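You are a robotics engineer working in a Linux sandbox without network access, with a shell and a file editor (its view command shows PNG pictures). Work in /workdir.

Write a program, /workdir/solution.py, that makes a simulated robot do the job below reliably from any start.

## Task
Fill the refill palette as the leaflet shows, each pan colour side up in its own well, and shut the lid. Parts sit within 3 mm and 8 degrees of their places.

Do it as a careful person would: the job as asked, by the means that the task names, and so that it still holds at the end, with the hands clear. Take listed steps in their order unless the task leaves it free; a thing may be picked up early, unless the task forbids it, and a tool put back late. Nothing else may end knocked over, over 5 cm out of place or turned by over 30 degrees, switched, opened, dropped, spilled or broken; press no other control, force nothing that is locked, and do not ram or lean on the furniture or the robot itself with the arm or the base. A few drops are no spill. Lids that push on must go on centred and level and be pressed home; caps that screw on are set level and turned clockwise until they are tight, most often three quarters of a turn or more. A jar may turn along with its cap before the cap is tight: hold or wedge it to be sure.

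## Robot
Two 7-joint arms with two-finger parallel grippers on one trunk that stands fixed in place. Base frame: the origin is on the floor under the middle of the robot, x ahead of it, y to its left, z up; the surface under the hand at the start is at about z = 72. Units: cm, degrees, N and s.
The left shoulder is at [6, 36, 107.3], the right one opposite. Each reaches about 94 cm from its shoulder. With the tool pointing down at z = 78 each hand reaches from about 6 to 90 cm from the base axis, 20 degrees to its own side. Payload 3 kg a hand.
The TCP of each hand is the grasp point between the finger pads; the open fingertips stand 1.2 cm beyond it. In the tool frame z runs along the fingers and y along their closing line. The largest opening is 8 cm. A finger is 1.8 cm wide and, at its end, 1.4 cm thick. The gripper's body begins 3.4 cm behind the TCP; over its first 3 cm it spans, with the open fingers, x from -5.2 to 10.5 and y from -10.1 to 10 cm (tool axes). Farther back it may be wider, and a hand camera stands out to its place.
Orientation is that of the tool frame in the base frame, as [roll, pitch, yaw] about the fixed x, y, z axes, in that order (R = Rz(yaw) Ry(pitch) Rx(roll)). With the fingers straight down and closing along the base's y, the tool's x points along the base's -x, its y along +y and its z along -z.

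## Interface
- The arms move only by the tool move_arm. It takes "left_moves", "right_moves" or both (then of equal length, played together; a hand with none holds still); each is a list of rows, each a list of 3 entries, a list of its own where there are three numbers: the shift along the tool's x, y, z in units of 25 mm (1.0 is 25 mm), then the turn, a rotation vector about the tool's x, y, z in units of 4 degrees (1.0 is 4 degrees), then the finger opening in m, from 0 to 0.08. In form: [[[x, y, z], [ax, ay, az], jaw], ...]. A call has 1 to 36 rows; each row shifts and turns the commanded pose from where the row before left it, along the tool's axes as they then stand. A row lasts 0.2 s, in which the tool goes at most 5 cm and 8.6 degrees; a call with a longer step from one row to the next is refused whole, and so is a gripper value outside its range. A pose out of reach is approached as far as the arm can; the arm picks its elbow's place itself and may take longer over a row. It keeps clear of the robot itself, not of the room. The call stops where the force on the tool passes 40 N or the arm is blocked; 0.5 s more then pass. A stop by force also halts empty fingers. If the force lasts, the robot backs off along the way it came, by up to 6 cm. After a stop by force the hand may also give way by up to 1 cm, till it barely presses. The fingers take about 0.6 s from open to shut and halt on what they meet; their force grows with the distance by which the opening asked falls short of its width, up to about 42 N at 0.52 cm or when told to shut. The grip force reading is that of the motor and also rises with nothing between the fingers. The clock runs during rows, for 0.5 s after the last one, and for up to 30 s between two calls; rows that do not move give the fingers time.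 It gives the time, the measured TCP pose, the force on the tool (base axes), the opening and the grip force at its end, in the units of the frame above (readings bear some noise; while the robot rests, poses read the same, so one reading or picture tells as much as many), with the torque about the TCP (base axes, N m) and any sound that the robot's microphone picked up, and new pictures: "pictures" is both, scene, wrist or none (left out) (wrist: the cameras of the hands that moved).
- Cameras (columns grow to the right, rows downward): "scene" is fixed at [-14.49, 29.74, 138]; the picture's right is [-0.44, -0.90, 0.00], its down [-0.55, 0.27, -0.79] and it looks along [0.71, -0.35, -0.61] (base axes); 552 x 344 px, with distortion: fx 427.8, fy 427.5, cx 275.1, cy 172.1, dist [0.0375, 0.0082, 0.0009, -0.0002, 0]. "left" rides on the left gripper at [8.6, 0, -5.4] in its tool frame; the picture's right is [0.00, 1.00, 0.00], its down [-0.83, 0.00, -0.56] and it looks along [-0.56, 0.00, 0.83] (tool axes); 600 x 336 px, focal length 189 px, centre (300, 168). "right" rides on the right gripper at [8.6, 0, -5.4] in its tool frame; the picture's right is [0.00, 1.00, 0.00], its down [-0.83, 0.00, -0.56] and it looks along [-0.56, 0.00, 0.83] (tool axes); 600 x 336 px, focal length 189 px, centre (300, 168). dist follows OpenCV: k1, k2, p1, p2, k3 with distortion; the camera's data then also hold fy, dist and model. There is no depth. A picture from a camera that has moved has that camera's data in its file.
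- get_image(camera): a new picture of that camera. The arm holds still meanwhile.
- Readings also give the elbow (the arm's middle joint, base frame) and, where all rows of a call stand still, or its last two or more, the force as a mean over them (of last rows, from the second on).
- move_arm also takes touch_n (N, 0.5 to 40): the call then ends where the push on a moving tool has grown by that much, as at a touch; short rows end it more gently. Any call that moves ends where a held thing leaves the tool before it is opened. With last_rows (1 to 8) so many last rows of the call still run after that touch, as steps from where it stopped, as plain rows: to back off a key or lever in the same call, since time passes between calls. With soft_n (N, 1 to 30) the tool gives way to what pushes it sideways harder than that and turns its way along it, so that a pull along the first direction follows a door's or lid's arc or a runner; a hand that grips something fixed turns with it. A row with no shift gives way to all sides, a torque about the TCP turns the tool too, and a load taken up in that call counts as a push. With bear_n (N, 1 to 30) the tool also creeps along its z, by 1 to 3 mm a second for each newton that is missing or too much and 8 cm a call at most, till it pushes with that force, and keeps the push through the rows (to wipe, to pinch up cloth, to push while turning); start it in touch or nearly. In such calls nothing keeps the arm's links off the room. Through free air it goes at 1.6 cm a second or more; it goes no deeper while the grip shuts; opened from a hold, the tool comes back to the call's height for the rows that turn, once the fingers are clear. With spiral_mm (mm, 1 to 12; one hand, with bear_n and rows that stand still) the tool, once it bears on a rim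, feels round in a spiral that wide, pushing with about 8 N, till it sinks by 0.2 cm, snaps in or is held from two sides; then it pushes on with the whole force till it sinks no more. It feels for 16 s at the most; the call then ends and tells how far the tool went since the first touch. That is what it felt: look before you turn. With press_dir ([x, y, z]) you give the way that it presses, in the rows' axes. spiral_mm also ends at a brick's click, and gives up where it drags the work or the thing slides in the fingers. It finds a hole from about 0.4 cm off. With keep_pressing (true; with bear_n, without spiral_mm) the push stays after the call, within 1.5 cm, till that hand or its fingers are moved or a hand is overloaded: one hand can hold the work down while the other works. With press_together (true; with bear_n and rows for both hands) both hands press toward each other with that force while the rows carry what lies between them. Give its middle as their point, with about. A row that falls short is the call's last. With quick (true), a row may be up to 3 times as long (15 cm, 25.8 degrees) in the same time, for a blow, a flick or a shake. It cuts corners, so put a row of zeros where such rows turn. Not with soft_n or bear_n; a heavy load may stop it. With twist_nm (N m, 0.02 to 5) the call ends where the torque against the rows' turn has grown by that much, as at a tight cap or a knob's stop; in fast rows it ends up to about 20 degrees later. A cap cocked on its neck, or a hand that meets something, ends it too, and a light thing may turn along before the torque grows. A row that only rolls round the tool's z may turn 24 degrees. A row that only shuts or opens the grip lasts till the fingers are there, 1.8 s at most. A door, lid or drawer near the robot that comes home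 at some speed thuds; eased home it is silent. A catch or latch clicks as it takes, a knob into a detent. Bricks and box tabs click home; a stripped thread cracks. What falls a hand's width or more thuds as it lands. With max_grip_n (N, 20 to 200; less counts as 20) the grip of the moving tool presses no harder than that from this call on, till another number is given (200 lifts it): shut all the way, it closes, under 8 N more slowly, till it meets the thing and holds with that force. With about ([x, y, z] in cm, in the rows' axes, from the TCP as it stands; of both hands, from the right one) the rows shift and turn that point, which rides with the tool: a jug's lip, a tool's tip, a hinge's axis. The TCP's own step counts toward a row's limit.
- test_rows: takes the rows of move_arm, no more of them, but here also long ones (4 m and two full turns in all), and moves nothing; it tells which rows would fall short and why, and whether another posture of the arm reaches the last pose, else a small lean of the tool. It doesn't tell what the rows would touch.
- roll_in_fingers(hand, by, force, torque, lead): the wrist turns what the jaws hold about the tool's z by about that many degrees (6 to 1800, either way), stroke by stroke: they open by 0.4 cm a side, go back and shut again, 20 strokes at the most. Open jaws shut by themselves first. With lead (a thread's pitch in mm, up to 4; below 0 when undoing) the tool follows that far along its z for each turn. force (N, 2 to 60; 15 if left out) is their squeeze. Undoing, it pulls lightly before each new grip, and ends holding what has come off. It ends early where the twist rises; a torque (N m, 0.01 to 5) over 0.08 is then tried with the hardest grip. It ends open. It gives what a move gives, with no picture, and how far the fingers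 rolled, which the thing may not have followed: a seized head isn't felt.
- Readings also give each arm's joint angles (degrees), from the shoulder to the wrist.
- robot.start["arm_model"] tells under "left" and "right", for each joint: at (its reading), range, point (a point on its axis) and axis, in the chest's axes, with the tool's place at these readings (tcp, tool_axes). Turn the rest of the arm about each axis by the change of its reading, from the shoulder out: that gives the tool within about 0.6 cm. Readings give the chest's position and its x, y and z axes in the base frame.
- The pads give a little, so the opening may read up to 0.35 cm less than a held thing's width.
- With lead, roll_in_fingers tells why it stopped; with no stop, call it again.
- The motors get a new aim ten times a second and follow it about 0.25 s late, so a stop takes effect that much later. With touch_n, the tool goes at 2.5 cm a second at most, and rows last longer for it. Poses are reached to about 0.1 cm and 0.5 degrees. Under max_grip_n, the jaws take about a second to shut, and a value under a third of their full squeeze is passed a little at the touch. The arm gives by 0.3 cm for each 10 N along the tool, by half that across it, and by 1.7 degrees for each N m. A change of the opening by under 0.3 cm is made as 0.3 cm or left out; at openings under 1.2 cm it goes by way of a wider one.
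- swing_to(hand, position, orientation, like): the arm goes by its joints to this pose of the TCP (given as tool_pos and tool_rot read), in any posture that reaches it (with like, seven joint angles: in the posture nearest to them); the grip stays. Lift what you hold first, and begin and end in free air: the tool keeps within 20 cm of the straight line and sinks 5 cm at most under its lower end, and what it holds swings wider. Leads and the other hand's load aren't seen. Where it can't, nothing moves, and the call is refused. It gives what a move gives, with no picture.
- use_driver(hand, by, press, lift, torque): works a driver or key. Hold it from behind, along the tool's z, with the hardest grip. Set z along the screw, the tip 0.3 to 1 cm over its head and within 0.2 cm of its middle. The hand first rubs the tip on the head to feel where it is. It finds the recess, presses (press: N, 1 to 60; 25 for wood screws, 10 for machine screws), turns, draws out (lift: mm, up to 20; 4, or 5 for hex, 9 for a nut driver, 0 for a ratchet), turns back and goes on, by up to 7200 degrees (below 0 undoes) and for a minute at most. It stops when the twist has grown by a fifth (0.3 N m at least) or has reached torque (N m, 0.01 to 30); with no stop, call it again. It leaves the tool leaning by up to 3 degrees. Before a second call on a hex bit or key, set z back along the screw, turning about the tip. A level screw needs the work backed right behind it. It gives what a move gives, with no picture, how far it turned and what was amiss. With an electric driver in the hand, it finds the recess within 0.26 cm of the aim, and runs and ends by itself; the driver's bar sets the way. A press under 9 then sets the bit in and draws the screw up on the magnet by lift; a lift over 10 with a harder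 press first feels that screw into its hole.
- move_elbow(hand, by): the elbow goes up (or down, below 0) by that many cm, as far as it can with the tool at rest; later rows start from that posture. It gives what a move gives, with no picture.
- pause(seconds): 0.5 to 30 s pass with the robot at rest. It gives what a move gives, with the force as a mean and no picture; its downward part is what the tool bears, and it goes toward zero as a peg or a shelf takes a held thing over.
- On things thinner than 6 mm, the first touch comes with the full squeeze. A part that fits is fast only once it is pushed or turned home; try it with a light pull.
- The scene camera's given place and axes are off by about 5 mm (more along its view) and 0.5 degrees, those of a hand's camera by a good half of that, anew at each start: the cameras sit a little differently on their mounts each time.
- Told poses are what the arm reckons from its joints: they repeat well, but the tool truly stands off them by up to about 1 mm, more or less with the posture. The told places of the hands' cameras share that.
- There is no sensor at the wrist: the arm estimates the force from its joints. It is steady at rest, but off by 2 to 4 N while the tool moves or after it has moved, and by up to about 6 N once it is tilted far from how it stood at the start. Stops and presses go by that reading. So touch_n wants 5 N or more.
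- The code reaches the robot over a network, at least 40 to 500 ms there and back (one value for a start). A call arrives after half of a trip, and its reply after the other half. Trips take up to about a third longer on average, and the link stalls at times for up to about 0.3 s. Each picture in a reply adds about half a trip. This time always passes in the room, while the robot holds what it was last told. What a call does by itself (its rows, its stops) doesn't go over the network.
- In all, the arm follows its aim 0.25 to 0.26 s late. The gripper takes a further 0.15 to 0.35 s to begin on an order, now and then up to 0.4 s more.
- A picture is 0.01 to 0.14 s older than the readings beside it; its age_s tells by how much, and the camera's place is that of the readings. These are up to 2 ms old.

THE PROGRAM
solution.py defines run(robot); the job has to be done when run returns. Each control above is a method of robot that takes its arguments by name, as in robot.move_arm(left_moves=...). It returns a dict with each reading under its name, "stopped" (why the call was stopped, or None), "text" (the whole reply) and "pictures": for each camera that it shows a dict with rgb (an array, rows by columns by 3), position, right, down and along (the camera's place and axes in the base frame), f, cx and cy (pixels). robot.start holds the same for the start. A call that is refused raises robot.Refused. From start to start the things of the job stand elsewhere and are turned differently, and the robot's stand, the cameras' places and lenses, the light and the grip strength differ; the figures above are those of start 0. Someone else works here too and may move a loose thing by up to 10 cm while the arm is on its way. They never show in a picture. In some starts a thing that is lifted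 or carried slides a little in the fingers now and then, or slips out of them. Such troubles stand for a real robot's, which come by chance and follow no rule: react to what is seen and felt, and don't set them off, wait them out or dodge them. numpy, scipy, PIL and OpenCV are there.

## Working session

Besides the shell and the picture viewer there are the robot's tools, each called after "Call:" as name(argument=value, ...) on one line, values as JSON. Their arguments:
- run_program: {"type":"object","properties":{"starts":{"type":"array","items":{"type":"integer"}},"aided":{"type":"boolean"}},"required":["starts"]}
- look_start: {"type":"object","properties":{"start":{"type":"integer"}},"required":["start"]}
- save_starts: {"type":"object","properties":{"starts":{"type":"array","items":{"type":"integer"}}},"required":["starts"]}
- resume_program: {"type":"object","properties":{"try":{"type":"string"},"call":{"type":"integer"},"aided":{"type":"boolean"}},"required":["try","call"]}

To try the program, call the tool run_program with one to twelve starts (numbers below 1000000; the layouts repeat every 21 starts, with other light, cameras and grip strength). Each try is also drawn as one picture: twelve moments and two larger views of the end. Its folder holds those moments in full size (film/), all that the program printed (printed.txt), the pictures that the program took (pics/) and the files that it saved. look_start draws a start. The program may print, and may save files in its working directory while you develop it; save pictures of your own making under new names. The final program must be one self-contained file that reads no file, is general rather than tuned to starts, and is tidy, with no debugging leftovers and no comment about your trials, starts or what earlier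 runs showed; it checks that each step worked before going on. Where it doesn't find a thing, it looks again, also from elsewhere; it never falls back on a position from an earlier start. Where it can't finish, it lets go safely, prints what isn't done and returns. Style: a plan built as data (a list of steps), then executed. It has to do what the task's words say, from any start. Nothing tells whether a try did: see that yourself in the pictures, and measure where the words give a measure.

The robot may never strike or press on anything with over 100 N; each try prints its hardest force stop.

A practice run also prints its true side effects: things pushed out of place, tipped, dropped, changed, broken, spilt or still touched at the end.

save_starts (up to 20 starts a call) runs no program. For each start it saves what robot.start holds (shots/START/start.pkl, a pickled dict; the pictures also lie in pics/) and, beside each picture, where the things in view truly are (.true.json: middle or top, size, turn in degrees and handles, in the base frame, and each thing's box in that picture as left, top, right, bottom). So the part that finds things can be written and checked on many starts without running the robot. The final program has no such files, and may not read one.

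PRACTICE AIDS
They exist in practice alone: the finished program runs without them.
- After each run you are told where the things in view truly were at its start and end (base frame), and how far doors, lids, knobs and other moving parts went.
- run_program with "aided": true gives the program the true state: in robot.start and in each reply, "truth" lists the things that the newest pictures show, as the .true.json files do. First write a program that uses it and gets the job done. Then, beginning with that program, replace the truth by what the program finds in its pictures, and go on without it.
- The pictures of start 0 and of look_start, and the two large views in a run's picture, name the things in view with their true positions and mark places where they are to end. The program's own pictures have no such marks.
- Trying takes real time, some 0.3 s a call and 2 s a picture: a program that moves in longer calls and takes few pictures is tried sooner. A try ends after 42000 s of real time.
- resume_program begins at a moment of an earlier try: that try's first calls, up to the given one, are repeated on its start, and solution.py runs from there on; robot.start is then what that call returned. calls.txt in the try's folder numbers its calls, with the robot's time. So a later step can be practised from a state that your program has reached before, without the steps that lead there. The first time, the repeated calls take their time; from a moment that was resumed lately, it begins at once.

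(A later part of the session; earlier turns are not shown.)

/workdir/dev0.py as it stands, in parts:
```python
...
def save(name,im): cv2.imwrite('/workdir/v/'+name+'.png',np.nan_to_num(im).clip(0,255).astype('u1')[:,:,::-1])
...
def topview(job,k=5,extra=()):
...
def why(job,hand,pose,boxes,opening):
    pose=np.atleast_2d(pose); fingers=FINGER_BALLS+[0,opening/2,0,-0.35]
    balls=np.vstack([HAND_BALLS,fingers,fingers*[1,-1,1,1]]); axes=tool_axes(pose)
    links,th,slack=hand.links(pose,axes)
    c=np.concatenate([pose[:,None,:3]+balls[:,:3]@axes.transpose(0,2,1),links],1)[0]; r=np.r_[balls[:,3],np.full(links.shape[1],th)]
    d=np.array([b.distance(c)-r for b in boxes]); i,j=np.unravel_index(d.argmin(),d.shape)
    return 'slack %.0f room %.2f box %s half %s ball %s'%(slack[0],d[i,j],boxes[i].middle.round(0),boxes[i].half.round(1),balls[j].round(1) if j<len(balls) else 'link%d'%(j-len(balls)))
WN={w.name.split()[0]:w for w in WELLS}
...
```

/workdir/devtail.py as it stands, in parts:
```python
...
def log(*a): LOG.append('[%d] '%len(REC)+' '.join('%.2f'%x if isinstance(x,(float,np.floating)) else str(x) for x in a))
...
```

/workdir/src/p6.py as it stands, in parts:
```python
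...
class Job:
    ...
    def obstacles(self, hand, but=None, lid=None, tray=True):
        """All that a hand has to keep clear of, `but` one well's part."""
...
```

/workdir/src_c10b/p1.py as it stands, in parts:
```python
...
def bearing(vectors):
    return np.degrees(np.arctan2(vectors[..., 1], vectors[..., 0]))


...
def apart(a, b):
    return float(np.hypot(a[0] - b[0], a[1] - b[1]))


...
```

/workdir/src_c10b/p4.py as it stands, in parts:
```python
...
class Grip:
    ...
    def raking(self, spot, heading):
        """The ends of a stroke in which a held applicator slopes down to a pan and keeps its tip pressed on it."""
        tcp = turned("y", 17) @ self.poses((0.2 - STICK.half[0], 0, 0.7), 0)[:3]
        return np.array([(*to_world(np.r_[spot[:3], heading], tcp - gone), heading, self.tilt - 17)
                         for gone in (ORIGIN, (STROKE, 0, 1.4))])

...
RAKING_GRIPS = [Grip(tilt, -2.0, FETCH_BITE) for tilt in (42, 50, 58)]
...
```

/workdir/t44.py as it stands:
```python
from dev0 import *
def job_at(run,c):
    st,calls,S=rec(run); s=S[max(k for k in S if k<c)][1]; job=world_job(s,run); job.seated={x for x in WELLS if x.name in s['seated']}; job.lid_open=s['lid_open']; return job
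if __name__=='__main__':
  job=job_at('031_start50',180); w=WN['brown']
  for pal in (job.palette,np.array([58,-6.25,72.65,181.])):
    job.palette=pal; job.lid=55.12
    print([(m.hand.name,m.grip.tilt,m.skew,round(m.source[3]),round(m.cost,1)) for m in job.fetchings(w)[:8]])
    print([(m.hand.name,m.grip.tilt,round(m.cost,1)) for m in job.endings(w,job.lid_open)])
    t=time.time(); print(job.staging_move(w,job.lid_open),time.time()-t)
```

Call:
run_program(starts=[84,85,86,87,88,89,90,91,92,93,94,95])

```text
start 84: the program ran to its end; ended at 986 s after 546 calls; force stops 0; side effects: none; picture: runs/038_start84/film.png
truly, at the start (base frame, cm): refill palette middle [53.1, -4.4, 72.6], turned 106.0 degrees; white eyeshadow pan middle [70.2, 9.7, 72.5], turned -114.0 degrees; yellow eyeshadow pan middle [76.2, 5.7, 72.5], turned 52.0 degrees; orange eyeshadow pan middle [35.0, -13.9, 72.5], turned -32.0 degrees; red eyeshadow pan middle [87.4, 14.1, 72.5], turned -72.0 degrees; pink eyeshadow pan middle [80.2, -7.6, 72.5], turned 74.0 degrees; brown eyeshadow pan middle [72.0, 19.9, 72.5], turned 0.0 degrees; green eyeshadow pan middle [59.9, 21.4, 72.5], turned -103.0 degrees; teal eyeshadow pan middle [82.2, -0.4, 72.5], turned -112.0 degrees; blue eyeshadow pan middle [79.9, 11.5, 72.5], turned -17.0 degrees; purple eyeshadow pan middle [61.9, 14.4, 72.5], turned -33.0 degrees; grey eyeshadow pan middle [72.9, -16.4, 72.5], turned 96.0 degrees; black eyeshadow pan middle [73.3, -10.6, 72.5], turned 125.0 degrees; highlighter pan middle [28.4, -4.3, 72.5], turned 154.0 degrees; rose blush pan middle [29.4, -17.5, 72.5], turned 98.0 degrees; peach blush pan middle [49.1, 14.9, 72.5], turned -63.0 degrees
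truly, at the end (base frame, cm): refill palette middle [53.1, -4.8, 72.6], turned 106.0 degrees; white eyeshadow pan middle [50.9, -16.0, 73.2], turned 16.0 degrees; yellow eyeshadow pan middle [49.8, -12.1, 73.2], turned 16.0 degrees; orange eyeshadow pan middle [48.6, -8.2, 73.2], turned -74.0 degrees; red eyeshadow pan middle [47.5, -4.2, 73.2], turned -74.0 degrees; pink eyeshadow pan middle [46.5, -0.2, 73.2], turned -74.0 degrees; brown eyeshadow pan middle [45.4, 3.7, 73.2], turned 16.0 degrees; green eyeshadow pan middle [54.7, -15.0, 73.2], turned -74.0 degrees; teal eyeshadow pan middle [53.6, -11.0, 73.2], turned -74.0 degrees; blue eyeshadow pan middle [52.5, -7.1, 73.2], turned 16.0 degrees; purple eyeshadow pan middle [51.4, -3.2, 73.2], turned -74.0 degrees; grey eyeshadow pan middle [50.3, 0.8, 73.2], turned -164.0 degrees; black eyeshadow pan middle [49.2, 4.8, 73.2], turned -164.0 degrees; highlighter pan middle [58.4, -12.3, 73.1], turned 154.0 degrees; rose blush pan middle [56.8, -6.7, 73.1], turned 98.0 degrees; peach blush pan middle [55.2, -1.2, 73.1], turned -62.0 degrees
The palette is filled and its lid is shut.
546 calls; slips 0 troubles 0 []

start 85: the program ran to its end; ended at 1219 s after 602 calls; force stops 0; side effects: none; picture: runs/038_start85/film.png
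truly, at the start (base frame, cm): refill palette middle [53.9, 0.7, 72.6], turned 177.0 degrees; white eyeshadow pan middle [65.9, 13.7, 72.5], turned -92.0 degrees; yellow eyeshadow pan middle [59.8, 18.9, 72.5], turned 79.0 degrees; orange eyeshadow pan middle [52.8, -14.4, 72.5], turned 39.0 degrees; red eyeshadow pan middle [53.9, 20.1, 72.5], turned 129.0 degrees; pink eyeshadow pan middle [58.3, -18.4, 72.5], turned 157.0 degrees; brown eyeshadow pan middle [47.5, 13.5, 72.5], turned -113.0 degrees; green eyeshadow pan middle [80.1, -16.7, 72.5], turned 46.0 degrees; teal eyeshadow pan middle [89.5, 11.4, 72.5], turned -123.0 degrees; blue eyeshadow pan middle [80.6, 5.4, 72.5], turned 129.0 degrees; purple eyeshadow pan middle [74.6, -13.2, 72.5], turned 92.0 degrees; grey eyeshadow pan middle [75.9, -5.0, 72.5], turned 97.0 degrees; black eyeshadow pan middle [77.4, 0.3, 72.5], turned 170.0 degrees; highlighter pan middle [34.0, 19.7, 72.5], turned -110.0 degrees; rose blush pan middle [40.6, 16.5, 72.5], turned 83.0 degrees; peach blush pan middle [32.7, -1.4, 72.5], turned -157.0 degrees
truly, at the end (base frame, cm): refill palette middle [54.3, 0.8, 72.6], turned 177.0 degrees; white eyeshadow pan middle [64.3, -5.0, 73.2], turned -93.0 degrees; yellow eyeshadow pan middle [60.2, -4.8, 73.2], turned 87.0 degrees; orange eyeshadow pan middle [56.1, -4.6, 73.2], turned 87.0 degrees; red eyeshadow pan middle [52.0, -4.3, 73.2], turned 177.0 degrees; pink eyeshadow pan middle [47.9, -4.1, 73.2], turned 177.0 degrees; brown eyeshadow pan middle [43.8, -3.8, 73.1], turned -93.0 degrees; green eyeshadow pan middle [64.5, -1.0, 73.2], turned -3.0 degrees; teal eyeshadow pan middle [60.4, -0.8, 73.2], turned -93.0 degrees; blue eyeshadow pan middle [56.3, -0.6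, 73.2], turned 87.0 degrees; purple eyeshadow pan middle [52.2, -0.3, 73.2], turned -3.0 degrees; grey eyeshadow pan middle [48.2, -0.1, 73.2], turned 177.0 degrees; black eyeshadow pan middle [44.0, 0.1, 73.2], turned 87.0 degrees; highlighter pan middle [63.2, 3.2, 73.1], turned -23.0 degrees; rose blush pan middle [57.3, 3.7, 73.1], turned 79.0 degrees; peach blush pan middle [51.6, 3.9, 73.1], turned -160.0 degrees
The palette is filled and its lid is shut.
602 calls; slips 0 troubles 0 []

start 86: the program ran to its end; ended at 1881 s after 870 calls; force stops 0; side effects: none; picture: runs/038_start86/film.png
truly, at the start (base frame, cm): refill palette middle [50.0, -7.8, 72.6], turned 180.0 degrees; white eyeshadow pan middle [58.6, 5.9, 72.5], turned 171.0 degrees; yellow eyeshadow pan middle [77.7, -10.4, 72.5], turned 108.0 degrees; orange eyeshadow pan middle [62.0, -21.0, 72.5], turned -104.0 degrees; red eyeshadow pan middle [73.4, 9.8, 72.5], turned 49.0 degrees; pink eyeshadow pan middle [73.3, -18.4, 72.5], turned 132.0 degrees; brown eyeshadow pan middle [44.0, 11.2, 72.5], turned 176.0 degrees; green eyeshadow pan middle [78.5, 3.8, 72.5], turned 122.0 degrees; teal eyeshadow pan middle [66.1, 6.4, 72.5], turned 131.0 degrees; blue eyeshadow pan middle [53.7, 8.2, 72.5], turned -72.0 degrees; purple eyeshadow pan middle [66.5, 12.8, 72.5], turned 57.0 degrees; grey eyeshadow pan middle [84.7, 2.8, 72.5], turned -41.0 degrees; black eyeshadow pan middle [82.9, -28.1, 72.5], turned 175.0 degrees; highlighter pan middle [30.3, 5.5, 72.5], turned -87.0 degrees; rose blush pan middle [29.1, 13.6, 72.5], turned -3.0 degrees; peach blush pan middle [25.4, -5.2, 72.5], turned -163.0 degrees
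truly, at the end (base frame, cm): refill palette middle [50.3, -7.8, 72.6], turned 180.0 degrees; white eyeshadow pan middle [60.5, -13.0, 73.2], turned 90.0 degrees; yellow eyeshadow pan middle [56.4, -13.0, 73.2], turned 90.0 degrees; orange eyeshadow pan middle [52.3, -13.0, 73.2], turned -90.0 degrees; red eyeshadow pan middle [48.2, -13.0, 73.2], turned 90.0 degrees; pink eyeshadow pan middle [44.2, -12.9, 73.2], turned 90.0 degrees; brown eyeshadow pan middle [40.0, -12.9, 73.2], turned -90.0 degrees; green eyeshadow pan middle [60.6, -9.1, 73.2], turned 90.0 degrees; teal eyeshadow pan middle [56.5, -9.0, 73.2], turned 90.0 degrees; blue eyeshadow pan middle [52.4, -9.0, 73.2], turned -90.0 degrees; purple eyeshadow pan middle [48.3, -9.0, 73.2], turned 90.0 degrees; grey eyeshadow pan middle [92.9, -1.0, 72.5], turned -43.0 degrees; black eyeshadow pan middle [40.1, -9.0, 73.2], turned 90.0 degrees; highlighter pan middle [59.0, -4.8, 73.1], turned -86.0 degrees; rose blush pan middle [53.3, -4.8, 73.1], turned -3.0 degrees; peach blush pan middle [47.4, -4.8, 73.1], turned -164.0 degrees
Not done: set the grey pan into its well (no hand can get at the grey pan).
Not done: see every part in its well (no hand can get at the grey pan).
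Not done: shut the lid (an earlier step is not done).
870 calls; slips 0 troubles 12 []

start 87: the program ran to its end; ended at 1270 s after 652 calls; force stops 0; side effects: none; picture: runs/038_start87/film.png
truly, at the start (base frame, cm): refill palette middle [56.3, 3.7, 72.6], turned -110.0 degrees; white eyeshadow pan middle [57.3, -21.5, 72.5], turned -50.0 degrees; yellow eyeshadow pan middle [78.5, 9.6, 72.5], turned 108.0 degrees; orange eyeshadow pan middle [39.4, -10.4, 72.5], turned -136.0 degrees; red eyeshadow pan middle [83.8, 8.6, 72.5], turned 34.0 degrees; pink eyeshadow pan middle [77.1, -24.9, 72.5], turned -136.0 degrees; brown eyeshadow pan middle [77.5, -7.9, 72.5], turned -71.0 degrees; green eyeshadow pan middle [73.8, 2.4, 72.5], turned -7.0 degrees; teal eyeshadow pan middle [41.5, -17.1, 72.5], turned -176.0 degrees; blue eyeshadow pan middle [82.9, -14.4, 72.5], turned -51.0 degrees; purple eyeshadow pan middle [53.8, -16.5, 72.5], turned -172.0 degrees; grey eyeshadow pan middle [73.8, -17.7, 72.5], turned -77.0 degrees; black eyeshadow pan middle [71.1, -8.8, 72.5], turned -34.0 degrees; highlighter pan middle [29.0, -16.4, 72.5], turned -15.0 degrees; rose blush pan middle [30.8, 0.1, 72.5], turned 22.0 degrees; peach blush pan middle [40.4, 8.8, 72.5], turned -54.0 degrees
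truly, at the end (base frame, cm): refill palette middle [57.1, 4.7, 72.6], turned -109.0 degrees; white eyeshadow pan middle [65.4, 12.6, 73.2], turned 161.0 degrees; yellow eyeshadow pan middle [64.0, 8.7, 73.2], turned -109.0 degrees; orange eyeshadow pan middle [62.7, 4.8, 73.2], turned -109.0 degrees; red eyeshadow pan middle [61.4, 1.0, 73.2], turned -19.0 degrees; pink eyeshadow pan middle [60.0, -2.9, 73.2], turned -109.0 degrees; brown eyeshadow pan middle [58.6, -6.8, 73.2], turned 161.0 degrees; green eyeshadow pan middle [61.6, 13.9, 73.2], turned -19.0 degrees; teal eyeshadow pan middle [60.3, 10.1, 73.2], turned 161.0 degrees; blue eyeshadow pan middle [59.0, 6.2, 73.2], turned -109.0 degrees; purple eyeshadow pan middle [57.6, 2.4, 73.2], turned 161.0 degrees; grey eyeshadow pan middle [56.2, -1.5, 73.2], turned -19.0 degrees; black eyeshadow pan middle [54.8, -5.4, 73.2], turned -20.0 degrees; highlighter pan middle [57.2, 13.9, 73.1], turned -19.0 degrees; rose blush pan middle [55.2, 8.4, 73.1], turned 23.0 degrees; peach blush pan middle [53.3, 2.9, 73.1], turned -58.0 degrees
The palette is filled and its lid is shut.
652 calls; slips 1 troubles 3 []

start 88: the program ran to its end; ended at 1249 s after 620 calls; force stops 1, the hardest at 40 N; side effects: none; picture: runs/038_start88/film.png
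truly, at the start (base frame, cm): refill palette middle [47.2, -12.6, 72.6], turned -85.0 degrees; white eyeshadow pan middle [65.8, 9.1, 72.5], turned 166.0 degrees; yellow eyeshadow pan middle [62.4, -10.3, 72.5], turned -140.0 degrees; orange eyeshadow pan middle [79.6, -22.8, 72.5], turned -79.0 degrees; red eyeshadow pan middle [75.7, -7.4, 72.5], turned -84.0 degrees; pink eyeshadow pan middle [61.8, -23.7, 72.5], turned -179.0 degrees; brown eyeshadow pan middle [78.7, 15.1, 72.5], turned 25.0 degrees; green eyeshadow pan middle [65.3, -2.0, 72.5], turned 102.0 degrees; teal eyeshadow pan middle [77.6, 7.7, 72.5], turned 43.0 degrees; blue eyeshadow pan middle [60.8, 8.3, 72.5], turned -84.0 degrees; purple eyeshadow pan middle [61.5, 2.9, 72.5], turned 104.0 degrees; grey eyeshadow pan middle [61.2, 14.5, 72.5], turned 93.0 degrees; black eyeshadow pan middle [85.2, 12.3, 72.5], turned -38.0 degrees; highlighter pan middle [47.0, 6.8, 72.5], turned 160.0 degrees; rose blush pan middle [40.0, 6.1, 72.5], turned 92.0 degrees; peach blush pan middle [32.6, -22.4, 72.5], turned 123.0 degrees
truly, at the end (base frame, cm): refill palette middle [46.8, -11.6, 72.6], turned -85.0 degrees; white eyeshadow pan middle [51.1, -1.0, 73.2], turned 5.0 degrees; yellow eyeshadow pan middle [51.5, -5.1, 73.2], turned -175.0 degrees; orange eyeshadow pan middle [51.9, -9.2, 73.2], turned -85.0 degrees; red eyeshadow pan middle [52.2, -13.2, 73.2], turned -175.0 degrees; pink eyeshadow pan middle [52.5, -17.3, 73.2], turned -175.0 degrees; brown eyeshadow pan middle [52.9, -21.4, 73.2], turned 5.0 degrees; green eyeshadow pan middle [47.1, -1.3, 73.2], turned -85.0 degrees; teal eyeshadow pan middle [47.5, -5.4, 73.2], turned 5.0 degrees; blue eyeshadow pan middle [47.9,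 -9.5, 73.2], turned 5.0 degrees; purple eyeshadow pan middle [48.2, -13.6, 73.2], turned -175.0 degrees; grey eyeshadow pan middle [48.5, -17.6, 73.2], turned 95.0 degrees; black eyeshadow pan middle [48.9, -21.8, 73.2], turned -85.0 degrees; highlighter pan middle [43.1, -3.2, 73.1], turned 165.0 degrees; rose blush pan middle [43.6, -9.0, 73.1], turned 53.0 degrees; peach blush pan middle [44.1, -14.8, 73.1], turned 128.0 degrees
The palette is filled and its lid is shut.
620 calls; slips 1 troubles 2 ['stops so far: 1, the hardest at 40 N']

start 89: the program ran to its end; ended at 1015 s after 607 calls; force stops 0; side effects: none; picture: runs/038_start89/film.png
truly, at the start (base frame, cm): refill palette middle [55.9, -7.8, 72.6], turned -170.0 degrees; white eyeshadow pan middle [76.4, -10.3, 72.5], turned -155.0 degrees; yellow eyeshadow pan middle [71.5, 5.8, 72.5], turned -11.0 degrees; orange eyeshadow pan middle [63.2, 8.9, 72.5], turned -120.0 degrees; red eyeshadow pan middle [80.8, -3.5, 72.5], turned 54.0 degrees; pink eyeshadow pan middle [85.2, 3.0, 72.5], turned 104.0 degrees; brown eyeshadow pan middle [88.5, 8.0, 72.5], turned -16.0 degrees; green eyeshadow pan middle [82.4, -17.1, 72.5], turned -173.0 degrees; teal eyeshadow pan middle [48.5, -22.3, 72.5], turned 166.0 degrees; blue eyeshadow pan middle [50.7, 6.2, 72.5], turned -5.0 degrees; purple eyeshadow pan middle [51.2, 14.7, 72.5], turned 160.0 degrees; grey eyeshadow pan middle [58.1, 12.4, 72.5], turned 8.0 degrees; black eyeshadow pan middle [68.6, -22.5, 72.5], turned 159.0 degrees; highlighter pan middle [31.5, -9.3, 72.5], turned -39.0 degrees; rose blush pan middle [37.7, -4.9, 72.5], turned -4.0 degrees; peach blush pan middle [44.8, 10.2, 72.5], turned 65.0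 degrees
truly, at the end (base frame, cm): refill palette middle [56.8, -7.5, 72.6], turned -170.0 degrees; white eyeshadow pan middle [67.8, -10.9, 73.2], turned -80.0 degrees; yellow eyeshadow pan middle [63.8, -11.6, 73.2], turned 10.0 degrees; orange eyeshadow pan middle [59.7, -12.3, 73.2], turned -170.0 degrees; red eyeshadow pan middle [55.7, -13.0, 73.2], turned 10.0 degrees; pink eyeshadow pan middle [51.7, -13.7, 73.2], turned 100.0 degrees; brown eyeshadow pan middle [47.6, -14.4, 73.2], turned 10.0 degrees; green eyeshadow pan middle [67.1, -6.9, 73.2], turned -170.0 degrees; teal eyeshadow pan middle [63.1, -7.6, 73.2], turned 100.0 degrees; blue eyeshadow pan middle [59.0, -8.3, 73.2], turned 10.0 degrees; purple eyeshadow pan middle [55.0, -9.0, 73.2], turned -170.0 degrees; grey eyeshadow pan middle [51.0, -9.8, 73.2], turned 10.0 degrees; black eyeshadow pan middle [46.9, -10.5, 73.2], turned -170.0 degrees; highlighter pan middle [64.8, -3.0, 73.1], turned -14.0 degrees; rose blush pan middle [59.1, -4.0, 73.1], turned -39.0 degrees; peach blush pan middle [53.4, -5.0, 73.1], turned 60.0 degrees
The palette is filled and its lid is shut.
607 calls; slips 0 troubles 1 []

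start 90: the program ran to its end; ended at 1173 s after 694 calls; force stops 0; side effects: none; picture: runs/038_start90/film.png
truly, at the start (base frame, cm): refill palette middle [50.6, -10.9, 72.6], turned 33.0 degrees; white eyeshadow pan middle [71.4, -7.6, 72.5], turned -20.0 degrees; yellow eyeshadow pan middle [81.1, -9.7, 72.5], turned -161.0 degrees; orange eyeshadow pan middle [49.8, 16.1, 72.5], turned -139.0 degrees; red eyeshadow pan middle [70.7, 2.8, 72.5], turned -52.0 degrees; pink eyeshadow pan middle [69.3, -21.5, 72.5], turned 130.0 degrees; brown eyeshadow pan middle [43.0, 10.3, 72.5], turned -24.0 degrees; green eyeshadow pan middle [50.6, 7.3, 72.5], turned 137.0 degrees; teal eyeshadow pan middle [83.1, -2.5, 72.5], turned 23.0 degrees; blue eyeshadow pan middle [78.2, 9.5, 72.5], turned -170.0 degrees; purple eyeshadow pan middle [57.6, 9.6, 72.5], turned -134.0 degrees; grey eyeshadow pan middle [73.0, 15.1, 72.5], turned 120.0 degrees; black eyeshadow pan middle [66.6, 7.9, 72.5], turned 66.0 degrees; highlighter pan middle [28.9, -16.4, 72.5], turned -134.0 degrees; rose blush pan middle [36.2, 8.4, 72.5], turned -104.0 degrees; peach blush pan middle [28.3, 6.3, 72.5], turned 88.0 degrees
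truly, at the end (base frame, cm): refill palette middle [49.8, -11.5, 72.6], turned 34.0 degrees; white eyeshadow pan middle [38.4, -13.0, 73.2], turned -56.0 degrees; yellow eyeshadow pan middle [41.8, -10.7, 73.2], turned -56.0 degrees; orange eyeshadow pan middle [45.2, -8.4, 73.2], turned 124.0 degrees; red eyeshadow pan middle [48.6, -6.0, 73.2], turned -56.0 degrees; pink eyeshadow pan middle [52.0, -3.8, 73.2], turned -56.0 degrees; brown eyeshadow pan middle [55.4, -1.5, 73.2], turned 124.0 degrees; green eyeshadow pan middle [40.7, -16.3, 73.2], turned 124.0 degrees; teal eyeshadow pan middle [44.0, -13.9, 73.2], turned 34.0 degrees; blue eyeshadow pan middle [47.4, -11.6, 73.2], turned 125.0 degrees; purple eyeshadow pan middle [50.8, -9.3, 73.2], turned 124.0 degrees; grey eyeshadow pan middle [54.1, -7.0, 73.2], turned 34.0 degrees; black eyeshadow pan middle [57.6, -4.7, 73.2], turned 34.0 degrees; highlighter pan middle [44.2, -18.9, 73.1], turned -117.0 degrees; rose blush pan middle [49.1, -15.6, 73.1], turned -115.0 degrees; peach blush pan middle [53.9, -12.4, 73.1], turned 77.0 degrees
The palette is filled and its lid is shut.
694 calls; slips 0 troubles 1 []

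start 91: the program ran to its end; ended at 1389 s after 748 calls; force stops 0; side effects: none; picture: runs/038_start91/film.png
truly, at the start (base frame, cm): refill palette middle [58.2, 14.5, 72.6], turned -40.0 degrees; white eyeshadow pan middle [69.0, 25.5, 72.5], turned 162.0 degrees; yellow eyeshadow pan middle [82.1, 31.0, 72.5], turned 154.0 degrees; orange eyeshadow pan middle [53.7, -6.8, 72.5], turned 86.0 degrees; red eyeshadow pan middle [89.2, 41.1, 72.5], turned 2.0 degrees; pink eyeshadow pan middle [82.5, 10.2, 72.5], turned 146.0 degrees; brown eyeshadow pan middle [85.4, 21.5, 72.5], turned 132.0 degrees; green eyeshadow pan middle [75.8, 28.3, 72.5], turned 40.0 degrees; teal eyeshadow pan middle [79.5, 22.3, 72.5], turned 83.0 degrees; blue eyeshadow pan middle [80.4, 15.5, 72.5], turned 97.0 degrees; purple eyeshadow pan middle [77.5, 5.8, 72.5], turned -126.0 degrees; grey eyeshadow pan middle [74.4, 46.5, 72.5], turned -116.0 degrees; black eyeshadow pan middle [72.0, 31.2, 72.5], turned -10.0 degrees; highlighter pan middle [37.0, -0.7, 72.5], turned -91.0 degrees; rose blush pan middle [68.8, -4.1, 72.5], turned -21.0 degrees; peach blush pan middle [46.2, 6.1, 72.5], turned 42.0 degrees
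truly, at the end (base frame, cm): refill palette middle [57.5, 15.0, 72.6], turned -40.0 degrees; white eyeshadow pan middle [52.9, 25.5, 73.2], turned -129.0 degrees; yellow eyeshadow pan middle [56.1, 22.9, 73.2], turned 141.0 degrees; orange eyeshadow pan middle [59.3, 20.3, 73.2], turned 140.0 degrees; red eyeshadow pan middle [62.4, 17.7, 73.2], turned -40.0 degrees; pink eyeshadow pan middle [65.6, 15.1, 73.1], turned -130.0 degrees; brown eyeshadow pan middle [68.8, 12.5, 73.2], turned 141.0 degrees; green eyeshadow pan middle [50.4, 22.4, 73.2], turned 51.0 degrees; teal eyeshadow pan middle [53.5, 19.8, 73.2], turned 51.0 degrees; blue eyeshadow pan middle [56.7, 17.2, 73.2], turned 140.0 degrees; purple eyeshadow pan middle [59.9, 14.6, 73.2], turned -130.0 degrees; grey eyeshadow pan middle [63.0, 12.0, 73.2], turned -129.0 degrees; black eyeshadow pan middle [66.2, 9.4, 73.2], turned 140.0 degrees; highlighter pan middle [48.9, 18.2, 73.1], turned -84.0 degrees; rose blush pan middle [53.4, 14.5, 73.1], turned -15.0 degrees; peach blush pan middle [57.9, 10.8, 73.1], turned 48.0 degrees
The palette is filled and its lid is shut.
748 calls; slips 3 troubles 3 []

start 92: the program ran to its end; ended at 1535 s after 831 calls; force stops 0; side effects: none; picture: runs/038_start92/film.png
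truly, at the start (base frame, cm): refill palette middle [57.9, -6.0, 72.6], turned 180.0 degrees; white eyeshadow pan middle [86.0, -8.7, 72.5], turned -8.0 degrees; yellow eyeshadow pan middle [77.5, 1.0, 72.5], turned -57.0 degrees; orange eyeshadow pan middle [78.6, 16.5, 72.5], turned -120.0 degrees; red eyeshadow pan middle [50.3, 7.4, 72.5], turned -158.0 degrees; pink eyeshadow pan middle [76.6, -13.7, 72.5], turned 21.0 degrees; brown eyeshadow pan middle [72.6, -20.5, 72.5], turned 82.0 degrees; green eyeshadow pan middle [59.4, -22.8, 72.5], turned -128.0 degrees; teal eyeshadow pan middle [85.8, -1.0, 72.5], turned -170.0 degrees; blue eyeshadow pan middle [83.9, -21.7, 72.5], turned 16.0 degrees; purple eyeshadow pan middle [84.3, 11.9, 72.5], turned -88.0 degrees; grey eyeshadow pan middle [86.7, 4.3, 72.5], turned -58.0 degrees; black eyeshadow pan middle [72.8, 4.8, 72.5], turned 98.0 degrees; highlighter pan middle [34.5, -20.4, 72.5], turned 87.0 degrees; rose blush pan middle [66.9, 10.1, 72.5], turned 33.0 degrees; peach blush pan middle [58.6, 9.3, 72.5], turned 80.0 degrees
truly, at the end (base frame, cm): refill palette middle [58.5, -6.2, 72.6], turned -180.0 degrees; white eyeshadow pan middle [68.7, -11.4, 73.1], turned 0.0 degrees; yellow eyeshadow pan middle [64.7, -11.4, 73.2], turned -90.0 degrees; orange eyeshadow pan middle [60.6, -11.4, 73.2], turned -90.0 degrees; red eyeshadow pan middle [56.5, -11.4, 73.2], turned -90.0 degrees; pink eyeshadow pan middle [52.4, -11.4, 73.2], turned 0.0 degrees; brown eyeshadow pan middle [48.2, -11.4, 73.2], turned 90.0 degrees; green eyeshadow pan middle [68.8, -7.3, 73.2], turned -90.0 degrees; teal eyeshadow pan middle [64.7, -7.4, 73.2], turned -180.0 degrees; blue eyeshadow pan middle [60.6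, -7.4, 73.2], turned 0.0 degrees; purple eyeshadow pan middle [56.5, -7.4, 73.2], turned 0.0 degrees; grey eyeshadow pan middle [52.3, -7.4, 73.2], turned 0.0 degrees; black eyeshadow pan middle [48.2, -7.3, 73.2], turned 90.0 degrees; highlighter pan middle [67.2, -3.1, 73.1], turned 117.0 degrees; rose blush pan middle [61.4, -3.2, 73.1], turned 33.0 degrees; peach blush pan middle [55.6, -3.3, 73.1], turned 80.0 degrees
The palette is filled and its lid is shut.
831 calls; slips 2 troubles 3 []

start 93: the program ran to its end; ended at 951 s after 531 calls; force stops 0; side effects: none; picture: runs/038_start93/film.png
truly, at the start (base frame, cm): refill palette middle [51.6, 1.9, 72.6], turned 176.0 degrees; white eyeshadow pan middle [83.2, -3.3, 72.5], turned 174.0 degrees; yellow eyeshadow pan middle [52.6, 16.2, 72.5], turned -116.0 degrees; orange eyeshadow pan middle [80.5, 7.7, 72.5], turned 36.0 degrees; red eyeshadow pan middle [53.7, 21.6, 72.5], turned 40.0 degrees; pink eyeshadow pan middle [64.8, -15.2, 72.5], turned -131.0 degrees; brown eyeshadow pan middle [71.9, 19.4, 72.5], turned -14.0 degrees; green eyeshadow pan middle [70.6, -0.1, 72.5], turned 95.0 degrees; teal eyeshadow pan middle [70.5, -8.0, 72.5], turned 165.0 degrees; blue eyeshadow pan middle [74.9, 8.6, 72.5], turned -110.0 degrees; purple eyeshadow pan middle [88.6, 15.9, 72.5], turned 111.0 degrees; grey eyeshadow pan middle [59.9, 16.0, 72.5], turned 140.0 degrees; black eyeshadow pan middle [74.4, -16.0, 72.5], turned -69.0 degrees; highlighter pan middle [30.2, -6.7, 72.5], turned 179.0 degrees; rose blush pan middle [27.1, 2.0, 72.5], turned 7.0 degrees; peach blush pan middle [25.6, -13.4, 72.5], turned 77.0 degrees
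truly, at the end (base frame, cm): refill palette middle [52.2, 2.0, 72.6], turned 176.0 degrees; white eyeshadow pan middle [62.1, -3.9, 73.2], turned 86.0 degrees; yellow eyeshadow pan middle [58.0, -3.7, 73.2], turned -94.0 degrees; orange eyeshadow pan middle [53.9, -3.3, 73.2], turned -4.0 degrees; red eyeshadow pan middle [49.8, -3.0, 73.2], turned 86.0 degrees; pink eyeshadow pan middle [45.7, -2.8, 73.2], turned -94.0 degrees; brown eyeshadow pan middle [41.6, -2.5, 73.2], turned -4.0 degrees; green eyeshadow pan middle [62.3, 0.0, 73.2], turned 86.0 degrees; teal eyeshadow pan middle [58.3, 0.4, 73.2], turned 86.0 degrees; blue eyeshadow pan middle [54.2, 0.6, 73.2], turned -94.0 degrees; purple eyeshadow pan middle [50.2, 0.9, 73.2], turned 86.0 degrees; grey eyeshadow pan middle [46.1, 1.2, 73.2], turned 176.0 degrees; black eyeshadow pan middle [41.9, 1.5, 73.2], turned -4.0 degrees; highlighter pan middle [61.1, 4.3, 73.1], turned 145.0 degrees; rose blush pan middle [55.4, 4.8, 73.1], turned 4.0 degrees; peach blush pan middle [49.5, 5.1, 73.1], turned 73.0 degrees
The palette is filled and its lid is shut.
531 calls; slips 0 troubles 1 []

start 94: the program ran to its end; ended at 1173 s after 591 calls; force stops 0; side effects: none; picture: runs/038_start94/film.png
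truly, at the start (base frame, cm): refill palette middle [53.1, -10.8, 72.6], turned 81.0 degrees; white eyeshadow pan middle [84.5, -0.4, 72.5], turned -3.0 degrees; yellow eyeshadow pan middle [77.5, 0.7, 72.5], turned -55.0 degrees; orange eyeshadow pan middle [52.7, 10.6, 72.5], turned 67.0 degrees; red eyeshadow pan middle [82.2, -13.0, 72.5], turned 79.0 degrees; pink eyeshadow pan middle [86.9, -22.7, 72.5], turned -44.0 degrees; brown eyeshadow pan middle [67.2, -14.6, 72.5], turned 123.0 degrees; green eyeshadow pan middle [68.3, -3.0, 72.5], turned -157.0 degrees; teal eyeshadow pan middle [86.9, 4.5, 72.5], turned -71.0 degrees; blue eyeshadow pan middle [75.0, -10.4, 72.5], turned 111.0 degrees; purple eyeshadow pan middle [82.1, 13.9, 72.5], turned -144.0 degrees; grey eyeshadow pan middle [61.6, 12.1, 72.5], turned -13.0 degrees; black eyeshadow pan middle [78.8, -22.6, 72.5], turned 95.0 degrees; highlighter pan middle [37.4, -4.7, 72.5], turned 76.0 degrees; rose blush pan middle [30.1, 3.5, 72.5], turned -73.0 degrees; peach blush pan middle [30.2, -7.4, 72.5], turned 13.0 degrees
truly, at the end (base frame, cm): refill palette middle [52.9, -11.4, 72.6], turned 81.0 degrees; white eyeshadow pan middle [46.2, -20.7, 73.2], turned -8.0 degrees; yellow eyeshadow pan middle [46.9, -16.7, 73.2], turned 81.0 degrees; orange eyeshadow pan middle [47.5, -12.7, 73.2], turned 81.0 degrees; red eyeshadow pan middle [48.1, -8.6, 73.2], turned -99.0 degrees; pink eyeshadow pan middle [48.8, -4.5, 73.2], turned -9.0 degrees; brown eyeshadow pan middle [49.3, -0.5, 73.2], turned 171.0 degrees; green eyeshadow pan middle [50.3, -21.4, 73.2], turned 172.0 degrees; teal eyeshadow pan middle [50.9, -17.3, 73.2], turned -9.0 degrees; blue eyeshadow pan middle [51.4,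 -13.3, 73.2], turned 81.0 degrees; purple eyeshadow pan middle [52.0, -9.3, 73.2], turned 81.0 degrees; grey eyeshadow pan middle [52.6, -5.2, 73.2], turned -8.0 degrees; black eyeshadow pan middle [53.3, -1.1, 73.2], turned 81.0 degrees; highlighter pan middle [54.6, -20.5, 73.1], turned 83.0 degrees; rose blush pan middle [55.5, -14.7, 73.1], turned -66.0 degrees; peach blush pan middle [56.3, -9.0, 73.1], turned 4.0 degrees
The palette is filled and its lid is shut.
591 calls; slips 0 troubles 2 []

start 95: the program ran to its end; ended at 1199 s after 611 calls; force stops 2, the hardest at 40 N; side effects: none; picture: runs/038_start95/film.png
truly, at the start (base frame, cm): refill palette middle [50.5, 1.2, 72.6], turned -180.0 degrees; white eyeshadow pan middle [73.2, -5.0, 72.5], turned -26.0 degrees; yellow eyeshadow pan middle [81.2, 20.4, 72.5], turned -13.0 degrees; orange eyeshadow pan middle [71.3, 19.3, 72.5], turned -27.0 degrees; red eyeshadow pan middle [79.7, -9.8, 72.5], turned 156.0 degrees; pink eyeshadow pan middle [80.5, -1.5, 72.5], turned -23.0 degrees; brown eyeshadow pan middle [87.2, 10.9, 72.5], turned 141.0 degrees; green eyeshadow pan middle [71.2, 9.1, 72.5], turned -137.0 degrees; teal eyeshadow pan middle [76.5, -16.6, 72.5], turned 89.0 degrees; blue eyeshadow pan middle [55.1, -11.4, 72.5], turned 159.0 degrees; purple eyeshadow pan middle [68.5, -9.8, 72.5], turned 86.0 degrees; grey eyeshadow pan middle [56.0, 13.7, 72.5], turned -15.0 degrees; black eyeshadow pan middle [56.5, -16.5, 72.5], turned 137.0 degrees; highlighter pan middle [35.2, 12.4, 72.5], turned -9.0 degrees; rose blush pan middle [32.5, 19.3, 72.5], turned -83.0 degrees; peach blush pan middle [26.2, -0.1, 72.5], turned -170.0 degrees
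truly, at the end (base frame, cm): refill palette middle [50.9, 1.3, 72.6], turned -180.0 degrees; white eyeshadow pan middle [61.1, -3.8, 73.2], turned -90.0 degrees; yellow eyeshadow pan middle [57.0, -3.8, 73.2], turned 0.0 degrees; orange eyeshadow pan middle [52.9, -3.8, 73.2], turned 0.0 degrees; red eyeshadow pan middle [48.8, -3.8, 73.2], turned 90.0 degrees; pink eyeshadow pan middle [44.7, -3.8, 73.2], turned 0.0 degrees; brown eyeshadow pan middle [40.6, -3.8, 73.2], turned 90.0 degrees; green eyeshadow pan middle [61.1, 0.2, 73.2], turned -180.0 degrees; teal eyeshadow pan middle [57.0, 0.1, 73.2], turned 90.0 degrees; blue eyeshadow pan middle [53.0, 0.1, 73.2], turned -180.0 degrees; purple eyeshadow pan middle [48.9, 0.1, 73.2], turned 90.0 degrees; grey eyeshadow pan middle [44.7, 0.2, 73.2], turned 0.0 degrees; black eyeshadow pan middle [40.6, 0.2, 73.2], turned -180.0 degrees; highlighter pan middle [59.6, 4.3, 73.1], turned -9.0 degrees; rose blush pan middle [53.8, 4.3, 73.1], turned 22.0 degrees; peach blush pan middle [48.0, 4.3, 73.1], turned -170.0 degrees
The palette is filled and its lid is shut.
611 calls; slips 0 troubles 1 ['stops so far: 2, the hardest at 40 N']
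```

```bash
cd /workdir && ./ev 038 | grep -v "no hand can get"; cat > t45.py <<'E'
from t44 import *
run='038_start86'
c=int(re.search(r'\[(\d+)\] TROUBLE.*no hand',open(f'runs/{run}/log.txt').read())[1]); print(c)
job=job_at(run,c); w=WN['grey']; spot=job.loose[w]=np.array([92.9,-1.0,73,47])
for hand in job.hands:
  print(apart(spot,hand.shoulder))
  for grip in RAKING_GRIPS:
      pose=grip.raking(spot,bearing(spot[:3]-hand.shoulder))[0]
      print(hand.name,grip.tilt,pose,why(job,hand,pose,job.obstacles(hand,w),2))
save('a',topview(job,5))
E
python t45.py
```

```text
== 038_start84 feel:25 real 880.12 cpu 92.73
== 038_start85 feel:27 real 1068.05 cpu 125.76
== 038_start86 feel:36 real 1554.14 cpu 335.47
[355] TROUBLE grey pan it was not where it had been
== 038_start87 feel:37 real 1149.67 cpu 153.05
[188] TROUBLE red pan the lid did not follow
[331] SLIP green pan [ 56.72 5.76 76.5 160.7 0. ] stopped in row 9 (right hand): the held thing left the tool 719.40
[567] TROUBLE rose blush it does not go into its well
== 038_start88 feel:32 real 1119.91 cpu 150.91
[183] SLIP red pan [ 73.08 -1.27 76.62 262.99 -4.1 ] stopped in row 4 (right hand): the held thing left the tool 445.50
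[377] TROUBLE blue pan it does not go into its well
[612] play left 28 [ 39.7 -12.17 75.32 5. 0. ] err [0.05 0.1 2.27 0.07 0. ] 0.05 [-0.4, -1.1, 0.8] stopped in row 6 (left hand): LIMIT at 40 N  t 1232
== 038_start89 feel:33 real 931.52 cpu 101.83
[147] TROUBLE pink pan it lay otherwise than it had seemed
== 038_start90 feel:48 real 1068.10 cpu 134.38
[469] TROUBLE purple pan it does not go into its well
== 038_start91 feel:35 real 1190.18 cpu 160.93
[490] SLIP grey pan [ 80.58 8.51 76.58 180. -0.2 ] stopped in row 26 (left hand): the held thing left the tool 930.40
[510] SLIP grey pan [ 62.77 11.68 76.49 230.6 -0.1 ] stopped in row 21 (left hand): the held thing left the tool 976.50
[540] SLIP grey pan [ 71.96 3.85 76.52 228.2 -0.2 ] stopped in row 3 (left hand): the held thing left the tool 1031.30
== 038_start92 feel:35 real 1244.56 cpu 160.46
[205] SLIP brown pan [ 78.06 -18.06 76.3 247.2 -10. ] stopped in row 4 (right hand): the held thing left the tool 384.30
[535] TROUBLE purple pan it lay otherwise than it had seemed
[659] SLIP second applicator [51.39 -0.69 76.35 0. -0.2 ] stopped in row 10 (left hand): the held thing left the tool 1238.50
== 038_start93 feel:24 real 914.26 cpu 124.90
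[203] TROUBLE pink pan it was not where it had been
== 038_start94 feel:24 real 1038.54 cpu 145.13
[547] TROUBLE bronzer the left hand finds no way
[547] TROUBLE bronzer the left hand finds no way
== 038_start95 feel:34 real 1052.79 cpu 118.68
[64] jaws 2.82 2.57 2.80 stopped in row 2 (left hand): LIMIT at 40 N  [60.77 -3.56 74.51 90. -8.2 ]
[192] TROUBLE red pan it does not go into its well
[602] play left 28 [51. 8.45 75.35 89.9 -0.1 ] err [ 0.02 -0.04 2.3 -0.02 -0.1 ] 0.00 [0.9, -0.2, -1.1] stopped in row 6 (left hand): LIMIT at 40 N  t
381
94.44898093679996
left 42 [ 88.02   1.08  76.16 -23.06  25.  ] slack -22 room 5.42 box [87. -8. 73.] half [1.2 1.4 1.3] ball [ 1.2  9.3 -4.3  1. ]
left 50 [ 88.01   1.08  76.13 -23.06  33.  ] slack -12 room 5.46 box [87. -8. 73.] half [1.2 1.4 1.3] ball [ 0.   8.2 -5.5  2.1]
left 58 [ 87.99   1.09  76.07 -23.06  41.  ] slack -6 room 5.43 box [87. -8. 73.] half [1.2 1.4 1.3] ball [ 0.   8.2 -5.5  2.1]
93.68356312608952
right 42 [87.98 -2.98 76.16 21.94 25.  ] slack -71 room -1.14 box [ 92. -14.  81.] half [2.  1.4 1.3] ball [ 1.2  9.3 -5.2  1. ]
right 50 [87.97 -2.99 76.13 21.94 33.  ] slack -71 room -0.90 box [ 92. -14.  81.] half [2.  1.4 1.3] ball [ 1.2  9.3 -4.3  1. ]
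right 58 [87.95 -2.99 76.07 21.94 41.  ] slack -71 room -0.35 box [ 92. -14.  81.] half [2.  1.4 1.3] ball [ 1.2  9.3 -4.3  1. ]
```

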